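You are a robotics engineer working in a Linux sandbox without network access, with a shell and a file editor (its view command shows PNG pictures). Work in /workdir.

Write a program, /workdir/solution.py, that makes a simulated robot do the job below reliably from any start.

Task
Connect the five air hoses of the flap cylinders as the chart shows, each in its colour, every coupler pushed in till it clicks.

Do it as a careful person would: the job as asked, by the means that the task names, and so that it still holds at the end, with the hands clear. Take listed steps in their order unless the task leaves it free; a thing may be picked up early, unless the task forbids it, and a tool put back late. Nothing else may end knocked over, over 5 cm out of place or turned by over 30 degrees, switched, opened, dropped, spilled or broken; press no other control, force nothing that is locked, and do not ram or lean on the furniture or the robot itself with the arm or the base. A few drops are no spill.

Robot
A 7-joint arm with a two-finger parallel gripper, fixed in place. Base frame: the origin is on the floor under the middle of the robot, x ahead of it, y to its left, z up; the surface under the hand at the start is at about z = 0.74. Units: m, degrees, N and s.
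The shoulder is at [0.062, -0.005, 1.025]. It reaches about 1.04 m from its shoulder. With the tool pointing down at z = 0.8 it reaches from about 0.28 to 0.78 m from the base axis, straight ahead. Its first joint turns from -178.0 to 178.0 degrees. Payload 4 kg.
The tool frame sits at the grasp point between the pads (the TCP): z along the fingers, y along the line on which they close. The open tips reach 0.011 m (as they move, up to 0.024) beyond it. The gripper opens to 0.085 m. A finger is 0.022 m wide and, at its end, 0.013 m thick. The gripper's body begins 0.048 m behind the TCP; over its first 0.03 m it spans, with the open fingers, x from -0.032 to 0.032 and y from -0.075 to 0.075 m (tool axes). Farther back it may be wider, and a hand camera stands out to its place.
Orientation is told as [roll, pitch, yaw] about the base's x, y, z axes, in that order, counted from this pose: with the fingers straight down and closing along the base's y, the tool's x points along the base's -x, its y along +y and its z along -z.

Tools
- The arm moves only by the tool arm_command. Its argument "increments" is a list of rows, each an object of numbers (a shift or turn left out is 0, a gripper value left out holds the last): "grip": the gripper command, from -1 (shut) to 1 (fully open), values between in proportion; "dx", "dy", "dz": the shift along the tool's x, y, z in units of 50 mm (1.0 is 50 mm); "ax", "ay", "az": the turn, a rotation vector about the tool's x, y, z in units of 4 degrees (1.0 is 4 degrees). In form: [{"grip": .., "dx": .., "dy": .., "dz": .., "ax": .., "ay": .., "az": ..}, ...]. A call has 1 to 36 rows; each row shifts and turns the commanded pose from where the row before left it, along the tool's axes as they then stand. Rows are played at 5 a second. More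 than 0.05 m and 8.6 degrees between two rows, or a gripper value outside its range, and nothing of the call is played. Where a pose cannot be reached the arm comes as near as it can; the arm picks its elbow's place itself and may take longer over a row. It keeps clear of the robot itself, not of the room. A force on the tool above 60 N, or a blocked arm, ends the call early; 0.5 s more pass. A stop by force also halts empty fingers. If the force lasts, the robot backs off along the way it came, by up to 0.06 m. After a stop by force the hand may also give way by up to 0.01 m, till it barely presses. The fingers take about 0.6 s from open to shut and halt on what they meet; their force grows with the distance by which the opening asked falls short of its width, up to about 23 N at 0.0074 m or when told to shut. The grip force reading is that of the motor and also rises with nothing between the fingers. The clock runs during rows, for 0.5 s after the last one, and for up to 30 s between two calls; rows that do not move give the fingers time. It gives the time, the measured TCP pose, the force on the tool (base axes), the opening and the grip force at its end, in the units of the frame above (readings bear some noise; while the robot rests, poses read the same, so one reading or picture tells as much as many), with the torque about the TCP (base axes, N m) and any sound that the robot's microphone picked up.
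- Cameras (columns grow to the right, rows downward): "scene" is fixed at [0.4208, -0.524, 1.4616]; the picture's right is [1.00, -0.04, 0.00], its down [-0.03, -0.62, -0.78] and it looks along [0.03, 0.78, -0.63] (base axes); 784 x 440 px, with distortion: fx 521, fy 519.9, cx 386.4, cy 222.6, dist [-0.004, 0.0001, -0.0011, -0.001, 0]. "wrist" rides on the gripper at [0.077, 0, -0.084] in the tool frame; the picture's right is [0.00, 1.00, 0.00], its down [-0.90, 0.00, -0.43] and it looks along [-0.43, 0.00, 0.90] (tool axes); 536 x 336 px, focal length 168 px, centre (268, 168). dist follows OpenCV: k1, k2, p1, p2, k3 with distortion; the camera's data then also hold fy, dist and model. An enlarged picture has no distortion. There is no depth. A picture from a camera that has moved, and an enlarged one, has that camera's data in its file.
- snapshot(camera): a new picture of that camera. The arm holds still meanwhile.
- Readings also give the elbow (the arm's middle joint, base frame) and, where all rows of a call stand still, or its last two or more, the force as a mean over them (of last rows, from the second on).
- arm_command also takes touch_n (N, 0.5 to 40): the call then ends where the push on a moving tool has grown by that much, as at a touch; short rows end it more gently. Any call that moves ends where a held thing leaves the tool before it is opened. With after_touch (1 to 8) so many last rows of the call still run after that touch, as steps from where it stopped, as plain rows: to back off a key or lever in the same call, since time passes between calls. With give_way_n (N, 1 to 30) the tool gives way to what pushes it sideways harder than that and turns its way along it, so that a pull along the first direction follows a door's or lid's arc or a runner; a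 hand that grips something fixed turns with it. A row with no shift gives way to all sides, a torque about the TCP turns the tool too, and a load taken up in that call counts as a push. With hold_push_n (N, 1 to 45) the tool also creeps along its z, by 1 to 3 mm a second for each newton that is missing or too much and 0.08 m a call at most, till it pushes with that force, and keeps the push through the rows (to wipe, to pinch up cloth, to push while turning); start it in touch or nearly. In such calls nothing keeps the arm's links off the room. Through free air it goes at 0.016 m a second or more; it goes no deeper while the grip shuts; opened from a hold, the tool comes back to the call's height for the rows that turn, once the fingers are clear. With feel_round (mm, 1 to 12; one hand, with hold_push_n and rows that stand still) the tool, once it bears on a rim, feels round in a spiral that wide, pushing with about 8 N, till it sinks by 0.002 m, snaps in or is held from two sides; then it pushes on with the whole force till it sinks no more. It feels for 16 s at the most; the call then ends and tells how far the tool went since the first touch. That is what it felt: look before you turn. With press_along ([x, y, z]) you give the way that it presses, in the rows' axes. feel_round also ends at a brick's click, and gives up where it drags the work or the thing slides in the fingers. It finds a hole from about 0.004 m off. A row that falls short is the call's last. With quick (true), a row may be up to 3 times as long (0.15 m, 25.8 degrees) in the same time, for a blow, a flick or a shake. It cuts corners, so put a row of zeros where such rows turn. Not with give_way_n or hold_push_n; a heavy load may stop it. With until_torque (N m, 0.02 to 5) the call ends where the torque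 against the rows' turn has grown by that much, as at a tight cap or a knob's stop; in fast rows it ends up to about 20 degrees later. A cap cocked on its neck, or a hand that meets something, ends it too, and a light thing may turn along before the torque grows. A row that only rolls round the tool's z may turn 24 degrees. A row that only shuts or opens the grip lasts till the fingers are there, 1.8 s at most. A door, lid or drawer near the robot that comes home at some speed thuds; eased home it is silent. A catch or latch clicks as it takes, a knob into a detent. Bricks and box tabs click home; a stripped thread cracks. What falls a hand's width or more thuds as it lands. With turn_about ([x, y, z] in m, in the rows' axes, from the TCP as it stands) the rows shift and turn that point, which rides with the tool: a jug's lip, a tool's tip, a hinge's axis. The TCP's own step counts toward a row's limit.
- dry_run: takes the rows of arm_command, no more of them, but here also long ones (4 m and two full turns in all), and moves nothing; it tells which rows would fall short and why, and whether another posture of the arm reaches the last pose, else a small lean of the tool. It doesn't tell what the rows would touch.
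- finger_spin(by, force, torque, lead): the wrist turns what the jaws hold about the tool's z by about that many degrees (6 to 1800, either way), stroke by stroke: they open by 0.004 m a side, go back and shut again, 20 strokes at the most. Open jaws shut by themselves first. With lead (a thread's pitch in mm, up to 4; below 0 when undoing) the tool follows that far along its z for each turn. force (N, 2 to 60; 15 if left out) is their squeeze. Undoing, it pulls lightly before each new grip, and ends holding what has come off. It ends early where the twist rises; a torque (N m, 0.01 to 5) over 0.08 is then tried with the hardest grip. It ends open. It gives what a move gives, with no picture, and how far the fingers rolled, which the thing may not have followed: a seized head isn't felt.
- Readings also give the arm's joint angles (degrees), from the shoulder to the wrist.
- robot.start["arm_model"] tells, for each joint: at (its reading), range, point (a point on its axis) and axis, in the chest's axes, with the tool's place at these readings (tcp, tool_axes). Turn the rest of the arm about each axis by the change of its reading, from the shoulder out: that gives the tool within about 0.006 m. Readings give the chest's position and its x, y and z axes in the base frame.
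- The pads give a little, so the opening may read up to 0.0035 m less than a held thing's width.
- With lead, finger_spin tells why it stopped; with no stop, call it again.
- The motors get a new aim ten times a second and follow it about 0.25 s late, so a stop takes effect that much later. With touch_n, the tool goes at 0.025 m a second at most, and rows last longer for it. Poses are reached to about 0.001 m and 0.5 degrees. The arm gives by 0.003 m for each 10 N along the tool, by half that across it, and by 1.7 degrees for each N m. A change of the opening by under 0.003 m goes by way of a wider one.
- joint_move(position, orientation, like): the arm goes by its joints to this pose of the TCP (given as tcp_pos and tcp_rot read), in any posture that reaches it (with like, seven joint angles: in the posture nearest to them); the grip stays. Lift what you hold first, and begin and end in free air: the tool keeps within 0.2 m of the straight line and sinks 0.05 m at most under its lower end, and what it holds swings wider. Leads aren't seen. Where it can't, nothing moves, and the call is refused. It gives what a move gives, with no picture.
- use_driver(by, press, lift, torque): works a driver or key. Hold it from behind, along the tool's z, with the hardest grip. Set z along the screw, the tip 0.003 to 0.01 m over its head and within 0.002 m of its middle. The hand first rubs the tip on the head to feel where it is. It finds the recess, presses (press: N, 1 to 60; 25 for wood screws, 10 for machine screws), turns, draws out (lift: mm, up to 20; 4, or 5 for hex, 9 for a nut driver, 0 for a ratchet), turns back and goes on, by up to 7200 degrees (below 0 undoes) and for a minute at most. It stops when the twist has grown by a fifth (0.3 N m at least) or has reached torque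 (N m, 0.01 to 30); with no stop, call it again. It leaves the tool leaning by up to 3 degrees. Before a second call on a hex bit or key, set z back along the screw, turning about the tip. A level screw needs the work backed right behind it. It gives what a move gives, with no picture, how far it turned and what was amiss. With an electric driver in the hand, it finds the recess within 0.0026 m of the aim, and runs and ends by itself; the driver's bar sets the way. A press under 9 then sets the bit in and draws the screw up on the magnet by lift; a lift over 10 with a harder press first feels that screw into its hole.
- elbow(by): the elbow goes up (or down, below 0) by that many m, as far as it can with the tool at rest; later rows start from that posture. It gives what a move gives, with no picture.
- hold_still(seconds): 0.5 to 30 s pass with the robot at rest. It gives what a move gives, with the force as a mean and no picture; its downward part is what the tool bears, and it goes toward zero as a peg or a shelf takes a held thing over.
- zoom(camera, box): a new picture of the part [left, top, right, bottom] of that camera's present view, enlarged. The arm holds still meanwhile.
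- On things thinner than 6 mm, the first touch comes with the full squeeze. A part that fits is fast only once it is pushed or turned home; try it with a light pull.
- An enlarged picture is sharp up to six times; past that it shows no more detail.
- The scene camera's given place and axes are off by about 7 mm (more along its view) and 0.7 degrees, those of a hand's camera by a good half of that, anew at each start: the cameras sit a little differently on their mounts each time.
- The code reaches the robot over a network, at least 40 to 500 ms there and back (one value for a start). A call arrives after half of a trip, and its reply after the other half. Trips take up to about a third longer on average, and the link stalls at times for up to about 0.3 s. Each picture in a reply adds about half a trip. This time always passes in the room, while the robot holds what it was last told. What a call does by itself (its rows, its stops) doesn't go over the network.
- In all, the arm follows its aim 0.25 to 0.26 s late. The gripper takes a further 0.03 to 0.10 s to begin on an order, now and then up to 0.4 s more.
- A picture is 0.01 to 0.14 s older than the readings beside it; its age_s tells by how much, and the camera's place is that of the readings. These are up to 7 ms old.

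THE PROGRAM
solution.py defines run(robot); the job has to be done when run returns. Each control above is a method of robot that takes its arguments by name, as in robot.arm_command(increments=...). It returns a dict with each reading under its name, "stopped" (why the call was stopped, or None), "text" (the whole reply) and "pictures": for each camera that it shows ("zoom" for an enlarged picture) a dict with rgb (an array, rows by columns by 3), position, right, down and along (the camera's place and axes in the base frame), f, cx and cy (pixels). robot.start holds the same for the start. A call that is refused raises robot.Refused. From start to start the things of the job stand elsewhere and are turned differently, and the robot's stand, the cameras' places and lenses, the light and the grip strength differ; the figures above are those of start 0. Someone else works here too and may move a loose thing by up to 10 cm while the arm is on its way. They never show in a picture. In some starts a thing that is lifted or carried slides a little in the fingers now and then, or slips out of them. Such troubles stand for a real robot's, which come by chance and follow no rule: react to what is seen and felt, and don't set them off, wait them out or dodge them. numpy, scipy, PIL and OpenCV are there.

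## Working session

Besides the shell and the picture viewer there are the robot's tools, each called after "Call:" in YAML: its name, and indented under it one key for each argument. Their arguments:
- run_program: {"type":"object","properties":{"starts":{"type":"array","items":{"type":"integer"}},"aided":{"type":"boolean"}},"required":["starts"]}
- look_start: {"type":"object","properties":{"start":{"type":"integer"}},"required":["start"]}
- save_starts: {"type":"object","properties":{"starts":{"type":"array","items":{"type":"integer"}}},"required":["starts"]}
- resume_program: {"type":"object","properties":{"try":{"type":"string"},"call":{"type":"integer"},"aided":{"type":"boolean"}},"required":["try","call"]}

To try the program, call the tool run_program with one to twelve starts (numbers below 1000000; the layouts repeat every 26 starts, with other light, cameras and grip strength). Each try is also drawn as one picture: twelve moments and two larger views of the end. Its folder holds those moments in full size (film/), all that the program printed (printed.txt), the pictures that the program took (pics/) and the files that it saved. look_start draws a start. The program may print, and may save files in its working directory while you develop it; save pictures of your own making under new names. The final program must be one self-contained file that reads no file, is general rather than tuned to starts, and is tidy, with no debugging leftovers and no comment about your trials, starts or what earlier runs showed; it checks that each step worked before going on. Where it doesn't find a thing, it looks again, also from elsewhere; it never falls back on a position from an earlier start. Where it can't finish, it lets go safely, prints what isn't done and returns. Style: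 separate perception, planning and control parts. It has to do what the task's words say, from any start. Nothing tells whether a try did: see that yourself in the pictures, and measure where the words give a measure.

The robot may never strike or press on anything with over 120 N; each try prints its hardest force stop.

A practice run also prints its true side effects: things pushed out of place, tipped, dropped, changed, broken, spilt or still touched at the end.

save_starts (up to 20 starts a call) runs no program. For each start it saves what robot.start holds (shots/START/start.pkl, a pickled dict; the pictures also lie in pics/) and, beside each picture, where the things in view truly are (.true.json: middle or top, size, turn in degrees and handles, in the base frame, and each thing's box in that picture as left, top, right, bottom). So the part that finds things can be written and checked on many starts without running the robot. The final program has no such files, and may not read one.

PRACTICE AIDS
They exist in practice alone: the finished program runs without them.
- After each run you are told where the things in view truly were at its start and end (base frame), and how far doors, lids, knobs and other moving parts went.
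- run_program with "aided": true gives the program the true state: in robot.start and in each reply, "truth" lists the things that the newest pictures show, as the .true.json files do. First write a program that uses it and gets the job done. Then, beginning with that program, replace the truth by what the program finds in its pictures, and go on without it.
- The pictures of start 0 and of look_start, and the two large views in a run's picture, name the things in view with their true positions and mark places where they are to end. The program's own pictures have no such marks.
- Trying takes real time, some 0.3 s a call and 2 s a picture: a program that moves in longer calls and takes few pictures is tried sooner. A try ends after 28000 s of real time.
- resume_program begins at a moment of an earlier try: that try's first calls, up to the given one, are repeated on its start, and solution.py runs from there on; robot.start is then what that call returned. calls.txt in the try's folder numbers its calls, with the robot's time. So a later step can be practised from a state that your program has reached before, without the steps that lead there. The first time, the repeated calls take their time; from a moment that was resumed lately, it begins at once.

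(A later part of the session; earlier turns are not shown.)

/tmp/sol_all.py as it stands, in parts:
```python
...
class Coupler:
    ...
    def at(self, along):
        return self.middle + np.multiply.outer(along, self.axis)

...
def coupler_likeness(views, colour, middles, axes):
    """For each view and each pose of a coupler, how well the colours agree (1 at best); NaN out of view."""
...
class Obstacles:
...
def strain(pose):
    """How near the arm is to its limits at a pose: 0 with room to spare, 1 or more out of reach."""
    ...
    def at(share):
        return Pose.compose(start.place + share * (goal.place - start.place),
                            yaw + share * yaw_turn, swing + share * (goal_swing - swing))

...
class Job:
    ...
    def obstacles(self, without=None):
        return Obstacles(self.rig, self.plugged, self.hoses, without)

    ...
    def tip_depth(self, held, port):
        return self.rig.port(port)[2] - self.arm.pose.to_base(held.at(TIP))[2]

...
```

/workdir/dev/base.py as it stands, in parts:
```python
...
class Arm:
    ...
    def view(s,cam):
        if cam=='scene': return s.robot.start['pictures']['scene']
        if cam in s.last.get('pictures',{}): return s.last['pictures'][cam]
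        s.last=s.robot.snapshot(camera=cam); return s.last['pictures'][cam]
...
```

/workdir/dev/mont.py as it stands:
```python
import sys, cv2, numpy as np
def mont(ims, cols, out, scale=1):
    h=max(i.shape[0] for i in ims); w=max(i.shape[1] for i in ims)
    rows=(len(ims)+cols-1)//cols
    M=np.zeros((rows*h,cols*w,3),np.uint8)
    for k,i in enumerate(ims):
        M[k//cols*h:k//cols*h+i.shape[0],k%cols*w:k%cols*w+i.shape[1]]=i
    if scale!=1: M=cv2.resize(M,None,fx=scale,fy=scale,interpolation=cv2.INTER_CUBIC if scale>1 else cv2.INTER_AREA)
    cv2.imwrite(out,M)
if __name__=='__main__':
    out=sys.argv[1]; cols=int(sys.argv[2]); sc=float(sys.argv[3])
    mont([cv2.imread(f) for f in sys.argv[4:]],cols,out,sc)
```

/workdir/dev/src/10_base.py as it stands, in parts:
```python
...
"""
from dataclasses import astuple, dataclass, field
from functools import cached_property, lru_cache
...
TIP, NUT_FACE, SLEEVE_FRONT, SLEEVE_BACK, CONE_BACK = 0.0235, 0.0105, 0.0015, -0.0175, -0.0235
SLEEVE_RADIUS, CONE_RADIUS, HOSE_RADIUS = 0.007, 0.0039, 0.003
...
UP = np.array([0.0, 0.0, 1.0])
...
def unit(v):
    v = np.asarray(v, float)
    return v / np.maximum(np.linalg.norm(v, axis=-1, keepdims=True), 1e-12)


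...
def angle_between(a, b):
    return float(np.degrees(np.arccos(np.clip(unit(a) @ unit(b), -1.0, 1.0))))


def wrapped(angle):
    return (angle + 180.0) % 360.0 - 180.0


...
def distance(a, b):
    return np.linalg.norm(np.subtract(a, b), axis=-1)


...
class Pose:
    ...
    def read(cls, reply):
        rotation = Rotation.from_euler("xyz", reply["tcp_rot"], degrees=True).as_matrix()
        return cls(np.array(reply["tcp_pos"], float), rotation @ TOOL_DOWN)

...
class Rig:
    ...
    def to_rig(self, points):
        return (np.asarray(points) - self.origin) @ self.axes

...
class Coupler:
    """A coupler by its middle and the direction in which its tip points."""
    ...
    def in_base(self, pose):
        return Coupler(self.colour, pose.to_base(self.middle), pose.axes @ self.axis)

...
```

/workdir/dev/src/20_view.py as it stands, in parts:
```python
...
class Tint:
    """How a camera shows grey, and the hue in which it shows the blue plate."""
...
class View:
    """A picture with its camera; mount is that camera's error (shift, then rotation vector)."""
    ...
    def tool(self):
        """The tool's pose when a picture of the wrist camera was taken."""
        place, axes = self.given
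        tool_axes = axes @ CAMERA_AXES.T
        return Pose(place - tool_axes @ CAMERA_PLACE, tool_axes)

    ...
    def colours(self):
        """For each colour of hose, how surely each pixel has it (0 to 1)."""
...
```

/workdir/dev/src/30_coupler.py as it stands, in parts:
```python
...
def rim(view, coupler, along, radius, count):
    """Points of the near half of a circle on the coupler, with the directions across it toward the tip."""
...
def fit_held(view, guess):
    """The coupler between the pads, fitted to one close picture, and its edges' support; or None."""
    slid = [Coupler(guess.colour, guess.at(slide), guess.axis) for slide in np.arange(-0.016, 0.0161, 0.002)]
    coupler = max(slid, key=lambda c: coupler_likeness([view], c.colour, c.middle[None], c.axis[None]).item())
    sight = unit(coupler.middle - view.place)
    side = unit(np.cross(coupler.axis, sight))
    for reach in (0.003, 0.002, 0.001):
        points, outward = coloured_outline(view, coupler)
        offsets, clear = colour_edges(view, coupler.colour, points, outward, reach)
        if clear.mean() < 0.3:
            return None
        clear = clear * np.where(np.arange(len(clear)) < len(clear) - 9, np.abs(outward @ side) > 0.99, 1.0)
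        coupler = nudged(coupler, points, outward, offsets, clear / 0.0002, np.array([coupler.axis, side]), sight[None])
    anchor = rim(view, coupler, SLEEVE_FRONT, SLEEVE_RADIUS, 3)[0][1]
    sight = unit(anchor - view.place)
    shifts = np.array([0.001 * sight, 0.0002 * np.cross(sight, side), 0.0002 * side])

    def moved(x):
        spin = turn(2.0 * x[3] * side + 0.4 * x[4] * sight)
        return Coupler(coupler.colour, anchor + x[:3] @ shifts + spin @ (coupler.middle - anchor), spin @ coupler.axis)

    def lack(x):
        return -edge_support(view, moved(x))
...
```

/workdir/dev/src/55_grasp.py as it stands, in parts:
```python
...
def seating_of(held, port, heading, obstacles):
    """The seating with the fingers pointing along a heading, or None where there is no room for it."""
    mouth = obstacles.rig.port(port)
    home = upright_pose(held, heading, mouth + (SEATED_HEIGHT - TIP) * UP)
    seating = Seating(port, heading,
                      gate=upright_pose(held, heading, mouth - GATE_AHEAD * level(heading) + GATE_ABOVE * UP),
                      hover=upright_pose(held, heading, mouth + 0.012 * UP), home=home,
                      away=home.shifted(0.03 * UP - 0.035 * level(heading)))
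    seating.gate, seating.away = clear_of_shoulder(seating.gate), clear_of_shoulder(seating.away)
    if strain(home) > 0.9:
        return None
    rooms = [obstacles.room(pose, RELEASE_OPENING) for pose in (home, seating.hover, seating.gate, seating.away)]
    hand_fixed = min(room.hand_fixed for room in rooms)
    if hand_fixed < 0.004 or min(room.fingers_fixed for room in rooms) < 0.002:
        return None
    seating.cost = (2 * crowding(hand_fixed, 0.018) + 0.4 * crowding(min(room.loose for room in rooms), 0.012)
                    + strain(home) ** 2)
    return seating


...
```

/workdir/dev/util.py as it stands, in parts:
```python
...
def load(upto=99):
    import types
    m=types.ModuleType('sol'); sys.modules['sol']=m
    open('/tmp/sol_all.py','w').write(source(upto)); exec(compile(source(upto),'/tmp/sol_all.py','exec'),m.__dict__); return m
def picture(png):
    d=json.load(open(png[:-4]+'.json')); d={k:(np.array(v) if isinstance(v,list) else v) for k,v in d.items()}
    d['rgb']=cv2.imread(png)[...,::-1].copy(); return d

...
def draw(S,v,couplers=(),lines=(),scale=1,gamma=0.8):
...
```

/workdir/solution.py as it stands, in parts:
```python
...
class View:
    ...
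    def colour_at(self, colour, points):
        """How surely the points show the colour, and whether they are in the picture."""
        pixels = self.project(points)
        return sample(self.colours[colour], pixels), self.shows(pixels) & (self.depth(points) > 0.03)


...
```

View /workdir/start0/pics/000_scene.png

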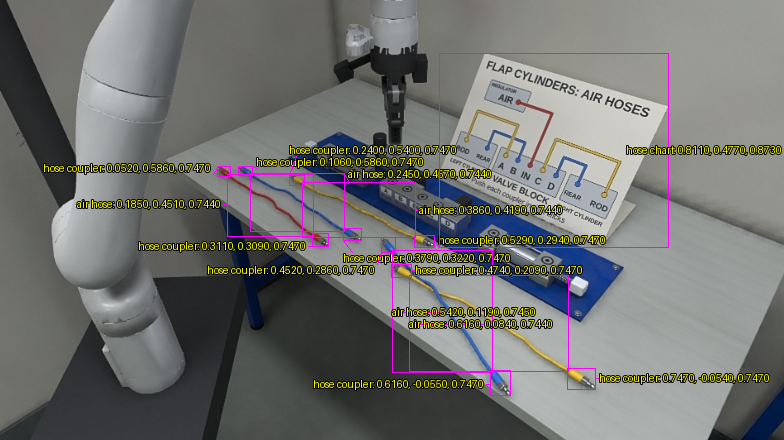

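```bash
cd /workdir; ls runs/007_start0/pics | head -50; ls runs/010_start4 runs/010_start4/pics; cat runs/007_start0/calls.txt | cut -c1-150 | head -70; cd dev; python3 mont.py /tmp/a.png 3 1 ../runs/007_start0/pics/0{11,16,21,27,42}_zoom.png
```

```text
000_scene.json
000_scene.png
000_wrist.json
000_wrist.png
005_wrist.json
005_wrist.png
006_zoom.json
006_zoom.png
010_wrist.json
010_wrist.png
011_zoom.json
011_zoom.png
012_scene.json
012_scene.png
013_zoom.json
013_zoom.png
015_wrist.json
015_wrist.png
016_zoom.json
016_zoom.png
017_scene.json
017_scene.png
018_zoom.json
018_zoom.png
020_wrist.json
020_wrist.png
021_zoom.json
021_zoom.png
022_scene.json
022_scene.png
023_zoom.json
023_zoom.png
026_wrist.json
026_wrist.png
027_zoom.json
027_zoom.png
028_scene.json
028_scene.png
029_zoom.json
029_zoom.png
041_wrist.json
041_wrist.png
042_zoom.json
042_zoom.png
043_scene.json
043_scene.png
044_zoom.json
044_zoom.png
047_scene.json
047_scene.png
runs/010_start4:
calls.txt
film
film.png
pics
printed.txt
solution.py

runs/010_start4/pics:
000_scene.json
000_scene.png
000_wrist.json
000_wrist.png
003_zoom.json
003_zoom.png
005_zoom.json
005_zoom.png
008_zoom.json
008_zoom.png
010_zoom.json
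010_zoom.png
013_zoom.json
013_zoom.png
014_zoom.json
014_zoom.png
1 14.6 s joint_move
2 15.7 s arm_command
3 16.9 s arm_command
4 17.0 s snapshot
5 17.1 s zoom
6 18.9 s arm_command
7 19.8 s arm_command
8 19.9 s snapshot
9 20.0 s zoom
10 20.1 s snapshot
11 20.2 s zoom
12 22.1 s arm_command
13 22.1 s snapshot
14 22.2 s zoom
15 22.4 s snapshot
16 22.5 s zoom
17 27.1 s arm_command
18 27.2 s snapshot
19 27.3 s zoom
20 27.4 s snapshot
21 27.6 s zoom
22 29.2 s arm_command
23 30.0 s arm_command
24 30.0 s snapshot
25 30.1 s zoom
26 30.3 s snapshot
27 30.4 s zoom
28 31.2 s arm_command
29 32.0 s arm_command
30 32.8 s arm_command
31 33.6 s arm_command
32 34.5 s arm_command
33 35.3 s arm_command
34 36.0 s arm_command
35 36.8 s arm_command
36 37.6 s arm_command
37 38.4 s arm_command
38 38.5 s snapshot
39 38.6 s zoom
40 38.7 s snapshot
41 38.8 s zoom
42 40.2 s arm_command
43 41.8 s arm_command
44 41.9 s snapshot
45 42.0 s zoom
46 45.6 s hold_still
47 45.7 s snapshot
48 45.8 s zoom
```

View /tmp/a.png

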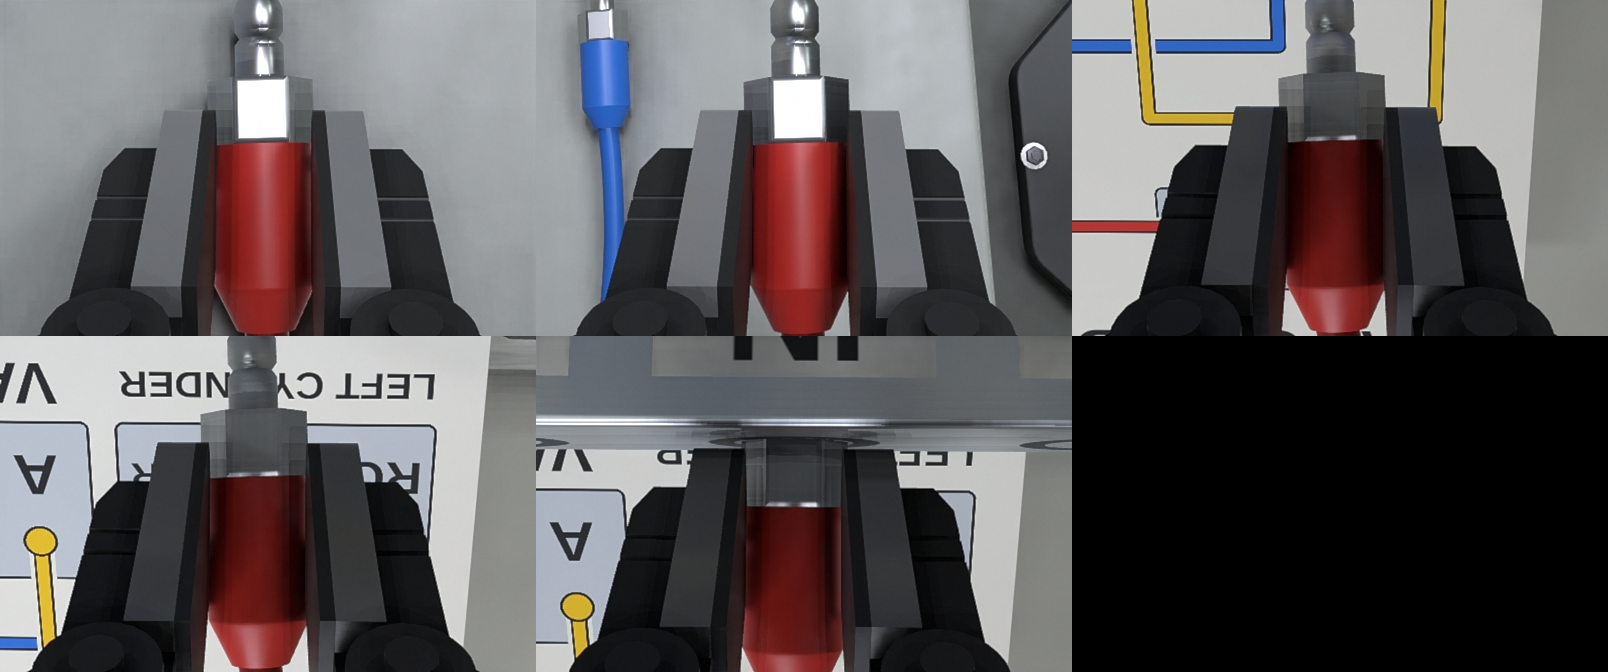

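```bash
cd /workdir/dev; cat > t12.py <<'E'
from util import *
import time
S=load()
m0=pickle.load(open('cal0.pkl','rb'))[0][:6].copy(); m0[3:]=np.degrees(m0[3:])
ims=[]
for k in (11,21):
    v=S.View(picture('/workdir/runs/007_start0/pics/%03d_zoom.png'%k),m0,S.Tint(np.array([151,155,158.]),0.1426))
    g=S.Coupler('red',np.array([0,0,0.0265]),S.unit([0.818,0,0.575])).in_base(v.tool())
    print([round(S.coupler_likeness([v],'red',g.at(s)[None],g.axis[None]).item(),2) for s in np.arange(-0.016,0.0161,0.002)])
    ims.append(draw(S,v,[g])); ims.append(np.dstack([255*v.colours['red']]*3).astype(np.uint8))
cv2.imwrite('/tmp/a.png',np.vstack([np.hstack(ims[:2]),np.hstack(ims[2:])]))
E
python3 t12.py
```

```text
[nan, nan, nan, nan, nan, nan, nan, nan, nan, nan, 0.75, 0.75, nan, 0.49, 0.39, nan, nan]
[nan, nan, nan, nan, nan, nan, nan, nan, nan, nan, 0.74, 0.75, nan, 0.49, 0.35, nan, nan]
```

View /tmp/a.png

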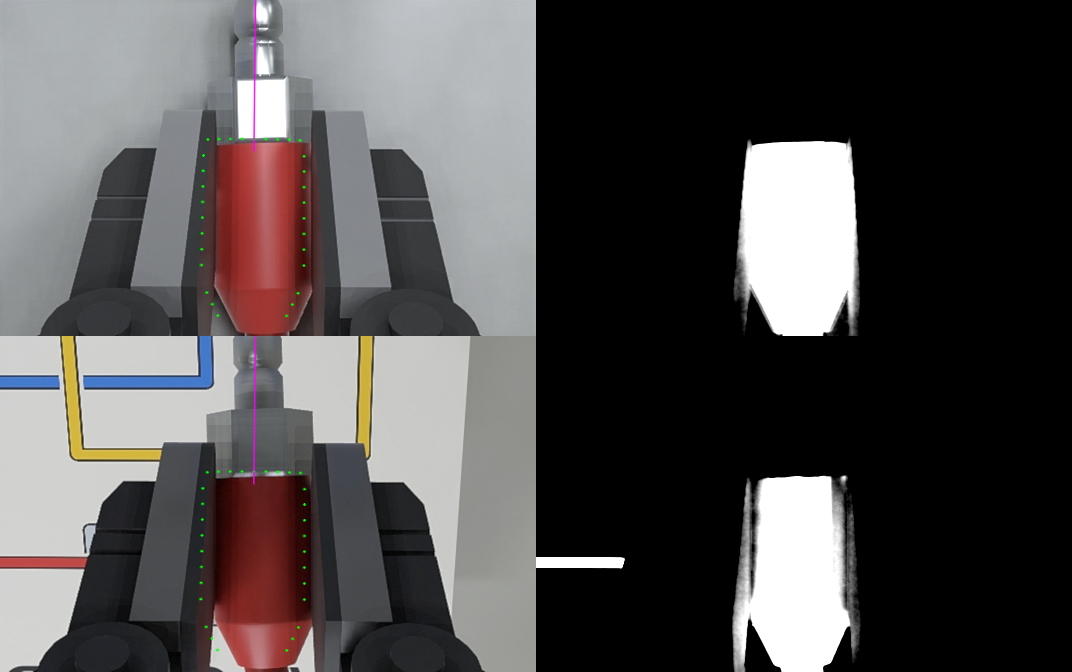

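```bash
cd /workdir/dev; python3 - <<'E'
import re
def sub(f,a,b):
    s=open('src/'+f).read(); assert s.count(a)==1,(f,a,s.count(a)); open('src/'+f,'w').write(s.replace(a,b))
sub('10_base.py','import astuple, dataclass, field','import astuple, dataclass, field, replace')
sub('30_coupler.py','''    slid = [Coupler(guess.colour, guess.at(slide), guess.axis) for slide in np.arange(-0.016, 0.0161, 0.002)]
    coupler = max(slid, key=lambda c: coupler_likeness([view], c.colour, c.middle[None], c.axis[None]).item())
''','''    along = np.arange(-0.02, 0.02, 0.0005)
    bulge = SLEEVE_RADIUS * unit(view.place - guess.middle)
    coloured = view.colour_at(guess.colour, guess.at(along) + bulge)[0] - 0.5
    coupler = Coupler(guess.colour, guess.at(along[np.cumsum(coloured).argmax()] - SLEEVE_FRONT), guess.axis)
''')
sub('55_grasp.py','''                    + strain(home) ** 2)
''','''                    + strain(home) ** 2 + (wrapped(heading - obstacles.rig.yaw - 90.0) / 75.0) ** 2)
''')
E
cat > pat.py <<'E'
def sub(f,a,b):
    p='/workdir/dev/src/'+f; s=open(p).read(); assert s.count(a)==1,(f,a,s.count(a)); open(p,'w').write(s.replace(a,b))
E
cat > tail.py <<'E'


# ---- development logging ----
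import pickle as _pickle, time as _time, traceback as _tb
_LOG = open("log.txt", "w")
_STATE = {"n": 0, "truth": [], "clock": 0.0, "pic": 0}
def _log(*a):
    print(f"[{_STATE['n']} {_STATE['clock']:.0f}s]", *a, file=_LOG, flush=True)
def _r(v, n=1): return np.round(np.asarray(v, float), n).tolist()
class _Proxy:
    def __init__(self, robot):
        self._robot, self.start, self.Refused = robot, robot.start, robot.Refused
    def __getattr__(self, name):
        def call(**kw):
            try:
                r = getattr(self._robot, name)(**kw)
            except self._robot.Refused as e:
                _log("   REFUSED", name, e); raise
            _STATE["n"] += 1
            _STATE["clock"] = r.get("clock", _STATE["clock"])
            if r.get("truth"): _STATE["truth"] = r["truth"]
            opts = {k: v for k, v in kw.items() if k != "increments"}
            extra = [l[:200] for l in r["text"].splitlines() if l.startswith(("heard", "stopped")) or "short" in l or "out of reach" in l]
            if "tcp_pos" in r:
                _log("   .", name, len(kw.get("increments", [])), opts if name == "arm_command" else "", _r(r["tcp_pos"], 4), _r(r["tcp_rot"], 0), "F", _r(r["force"]), "op", r["opening"], "j", _r(r["joint angles"], 0), r["stopped"] or "", *extra)
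            else:
                _log("   .", name, *extra)
            return r
        return call
def _true_couplers():
    t = _STATE["truth"]
    t = t.get("things", t) if isinstance(t, dict) else t
    return [x for x in t if x.get("name") == "hose coupler"]
def _vs_truth(c):
    cs = _true_couplers()
    if not cs: return ""
    key = [k for k in ("middle", "centre", "center") if k in cs[0]][0]
    x = min(cs, key=lambda x: distance(x[key], c.middle))
    return f"err_mm {_r(1000 * (c.middle - np.array(x[key])))} tilt {x.get('tilt')} mine {angle_between(c.axis, -UP):.1f}"
def _wrap(owner, name, after):
    inner = getattr(owner, name)
    def outer(*a, **k):
        t0 = _time.process_time()
        try:
            r = inner(*a, **k)
        except Setback as e:
            _log(name, "SETBACK", e); raise
        try: _log(name, f"cpu {_time.process_time() - t0:.1f}", after(r, *a, **k))
        except Exception: _log(name, _tb.format_exc())
        return r
    setattr(owner, name, outer)
def _hoses(job, hs):
    return "".join(f"\n      {h.colour} n={len(h.line)} ports={h.ports} " + " | ".join(f"{_r(job.rig.to_rig(c.middle), 3)} ax {_r(c.axis @ job.rig.axes, 2)} {_vs_truth(c)}" for c in h.loose) for h in hs)
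def _plan(job, p):
    return (f"{p.link.colour}->{p.seating.port} from {_r(job.rig.to_rig(p.grasp.coupler.middle), 3)} lean {p.grasp.lean} op {p.grasp.opening} "
            f"tilt {angle_between(p.grasp.pose.axes[:, 2], -UP):.0f} heading {wrapped(p.seating.heading - job.rig.yaw - 90):.0f} wind {p.grasp_winding:.0f}->{p.seat_winding:.0f} cost {p.cost:.2f} ({p.grasp.cost:.2f}, {p.seating.cost:.2f})")
def _held(h): return "None" if h is None else f"{_r(h.middle * 1000, 2)} yaw/pivot {_r(np.degrees(np.arcsin(h.axis[1:])), 2)}"
def _dump(job, tag):
    _pickle.dump({"rig": (job.rig.origin, job.rig.yaw, job.rig.offsets), "mount": job.arm.mount, "tint": job.arm.tint and astuple(job.arm.tint), "plugged": dict(job.plugged)}, open(f"{tag}.pkl", "wb"))
    return f"{_r(job.rig.origin, 4)} {job.rig.yaw:.2f} mount {_r(job.arm.mount[:3] * 1000, 2)} {_r(job.arm.mount[3:], 2)} {job.arm.tint}"
_wrap(Job, "find_rig", lambda r, job: _dump(job, "cal"))
_wrap(Job, "survey", lambda r, job, *a, **k: _hoses(job, job.hoses))
_wrap(Job, "choose", lambda r, job, plans: f"{len(plans)} plans: " + _plan(job, r[0]))
_wrap(Job, "sight_coupler", lambda r, job, g, *a: f"moved {_r(1000 * (r.middle - g.coupler.middle))} {angle_between(r.axis, g.coupler.axis):.1f} deg {_vs_truth(r)}")
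_wrap(Job, "take", lambda r, job, *a: _held(r.held))
_wrap(Job, "see_held", lambda r, job, *a: _held(r) + " " + ("" if r is None else _vs_truth(r.in_base(job.arm.pose))))
_wrap(Job, "enter", lambda r, job, held, s: "None" if r is None else f"depth {job.tip_depth(r, s.port):.4f}")
_wrap(Job, "push_home", lambda r, job, *a: r)
_run = run
def run(robot):
    try:
        _run(_Proxy(robot))
    except Exception:
        _log(_tb.format_exc()); print(_tb.format_exc())
E
cat > build.sh <<'E'
#!/bin/bash
cd /workdir
if [ "$1" = clean ]; then cat dev/src/*.py > solution.py; else cat dev/src/*.py dev/tail.py > solution.py; fi
python3 -m py_compile solution.py && wc -l solution.py
E
chmod +x build.sh; ./build.sh; python3 t11.py; python3 -c "
import json;d=json.load(open('/workdir/shots/0/pics/000_scene.true.json'));print([t for t in d['things'] if 'coupler' in t['name']][:1], [t for t in d['things'] if 'air' in t['name']][:1])"; ls /workdir/runs/007_start0
```

```text
1641 solution.py
yellow hose from left ROD to A
blue hose from left REAR to B
red hose from IN to AIR
yellow hose from C to right ROD
blue hose from D to right REAR
2.9280307292938232 [('blue', 43, 2), ('yellow', 43, 2), ('yellow', 16, 1)]
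yellow hose from C to right ROD 10 0.9929523468017578
   [-0.009 -0.146 -0.041] C 45.0 0.032 -50 309 293 2.43 0.11 0.44 [0.0003 0.     0.0254]
   [-0.009 -0.146 -0.041] C 45.0 0.032 -70 309 271 2.69 0.11 0.87 [0.0003 0.     0.0254]
   [-0.009 -0.146 -0.041] C 45.0 0.032 -30 309 319 2.74 0.11 0.16 [0.0003 0.     0.0254]
   [-0.009 -0.146 -0.041] C 45.0 0.032 -20 309 335 3.11 0.11 0.07 [0.0003 0.     0.0254]
yellow hose from C to right ROD 0 0.08534073829650879
blue hose from D to right REAR 14 1.1175470352172852
   [ 0.45  -0.128 -0.042] D 45.0 0.032 -40 117 312 2.0 0.19 0.28 [-0.0002 -0.      0.0258]
   [ 0.45  -0.128 -0.042] D 45.0 0.032 -20 117 342 2.21 0.19 0.07 [-0.0002 -0.      0.0258]
   [ 0.45  -0.128 -0.042] D 38.0 0.032 -50 119 295 2.33 0.41 0.44 [ 0.0013 -0.      0.0257]
   [ 0.45  -0.128 -0.042] D 45.0 0.032 -70 117 275 2.77 0.19 0.87 [-0.0002 -0.      0.0258]
11 [-5.11  1.56 28.93] [-2.82 57.49] 0.423 [0.3078 0.3093 0.7417] [ 0.646 -0.662 -0.381] 1.7914352416992188
16 [-0.55  0.7  23.8 ] [ 0.59 52.24] 0.413 [0.3097 0.3091 0.8978] [ 0.623 -0.724 -0.296] 2.2023613452911377
21 [-1.3   1.08 27.42] [-2.28 34.77] 0.66 [0.5344 0.3937 0.912 ] [ 0.024 -0.033 -0.999] 3.4263410568237305
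27 [-2.    0.95 24.58] [ 2.04 54.26] 0.363 [0.5335 0.3918 0.8192] [ 0.212  0.257 -0.943] 2.6366219520568848
42 [-3.33  1.5  25.24] [ 0.28 32.18] 0.402 [0.533  0.3931 0.801 ] [-0.037 -0.034 -0.999] 1.768347978591919
[{'name': 'hose coupler', 'centre': [0.052, 0.586, 0.747], 'size': [0.014, 0.015, 0.047], 'yaw': 49.0, 'tilt': 90, 'foot_top_z': [0.74, 0.754], 'box': [217, 166, 230, 176]}] [{'name': 'air hose', 'centre': [0.185, 0.451, 0.744], 'corners': [[0.296, 0.325, 0.747], [0.296, 0.325, 0.747], [0.067, 0.569, 0.747], [0.067, 0.569, 0.747]], 'top_z': 0.747, 'box': [227, 174, 313, 236]}]
calls.txt
film
film.png
pics
printed.txt
s1.pkl
s2.pkl
s3.pkl
s4.pkl
s5.pkl
s6.pkl
s7.pkl
solution.py
w0.pkl
w1.pkl
w2.pkl
w3.pkl
w4.pkl
w5.pkl
```

```bash
cd /workdir/dev; python3 - <<'E'
from pat import sub
sub('30_coupler.py','''    anchor = rim(view, coupler, SLEEVE_FRONT, SLEEVE_RADIUS, 3)[0][1]
''','''    return coupler, 1.0
    anchor = rim(view, coupler, SLEEVE_FRONT, SLEEVE_RADIUS, 3)[0][1]
''')
E
./build.sh
```

```text
1642 solution.py
```

Call:
run_program:
  starts: [0]
  aided: true

```text
start 0: the program ran to its end; ended at 346 s after 231 calls; force stops 0; side effects: none; picture: runs/011_start0/film.png
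truly, at the start (base frame, m): air hose middle [0.185, 0.451, 0.744]; hose coupler middle [0.052, 0.586, 0.747], turned 49.0 degrees; hose coupler middle [0.311, 0.309, 0.747], turned -139.0 degrees; air hose middle [0.245, 0.457, 0.744]; hose coupler middle [0.106, 0.586, 0.747], turned 54.0 degrees; hose coupler middle [0.379, 0.322, 0.747], turned -138.0 degrees; air hose middle [0.386, 0.419, 0.744]; hose coupler middle [0.24, 0.54, 0.747], turned 53.0 degrees; hose coupler middle [0.529, 0.294, 0.747], turned -134.0 degrees; air hose middle [0.542, 0.119, 0.745]; hose coupler middle [0.452, 0.286, 0.747], turned 29.0 degrees; hose coupler middle [0.616, -0.055, 0.747], turned -158.0 degrees; air hose middle [0.616, 0.084, 0.744]; hose coupler middle [0.474, 0.209, 0.747], turned 53.0 degrees; hose coupler middle [0.747, -0.054, 0.747], turned -143.0 degrees; hose chart middle [0.811, 0.477, 0.873], turned -44.0 degrees
truly, at the end (base frame, m): air hose middle [0.178, 0.442, 0.744]; hose coupler middle [0.038, 0.57, 0.747], turned -140.0 degrees; hose coupler middle [0.307, 0.303, 0.747], turned -17.0 degrees; air hose middle [0.247, 0.457, 0.744]; hose coupler middle [0.107, 0.585, 0.747], turned 165.0 degrees; hose coupler middle [0.379, 0.321, 0.747], turned -146.0 degrees; air hose middle [0.386, 0.419, 0.744]; hose coupler middle [0.24, 0.54, 0.747], turned 53.0 degrees; hose coupler middle [0.529, 0.294, 0.747], turned -134.0 degrees; air hose middle [0.542, 0.119, 0.745]; hose coupler middle [0.452, 0.286, 0.747], turned 29.0 degrees; hose coupler middle [0.616, -0.055, 0.747], turned -158.0 degrees; air hose middle [0.616, 0.084, 0.744]; hose coupler middle [0.474, 0.209, 0.747], turned 53.0 degrees; hose coupler middle [0.747, -0.054, 0.747],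 turned -143.0 degrees
found the rig from 31 sightings of its ports
the chart shows: yellow hose from left ROD to A; blue hose from left REAR to B; red hose from IN to AIR; yellow hose from C to right ROD; blue hose from D to right REAR
the coupler didn't go into IN
the coupler didn't go into IN
the coupler didn't go into IN
```

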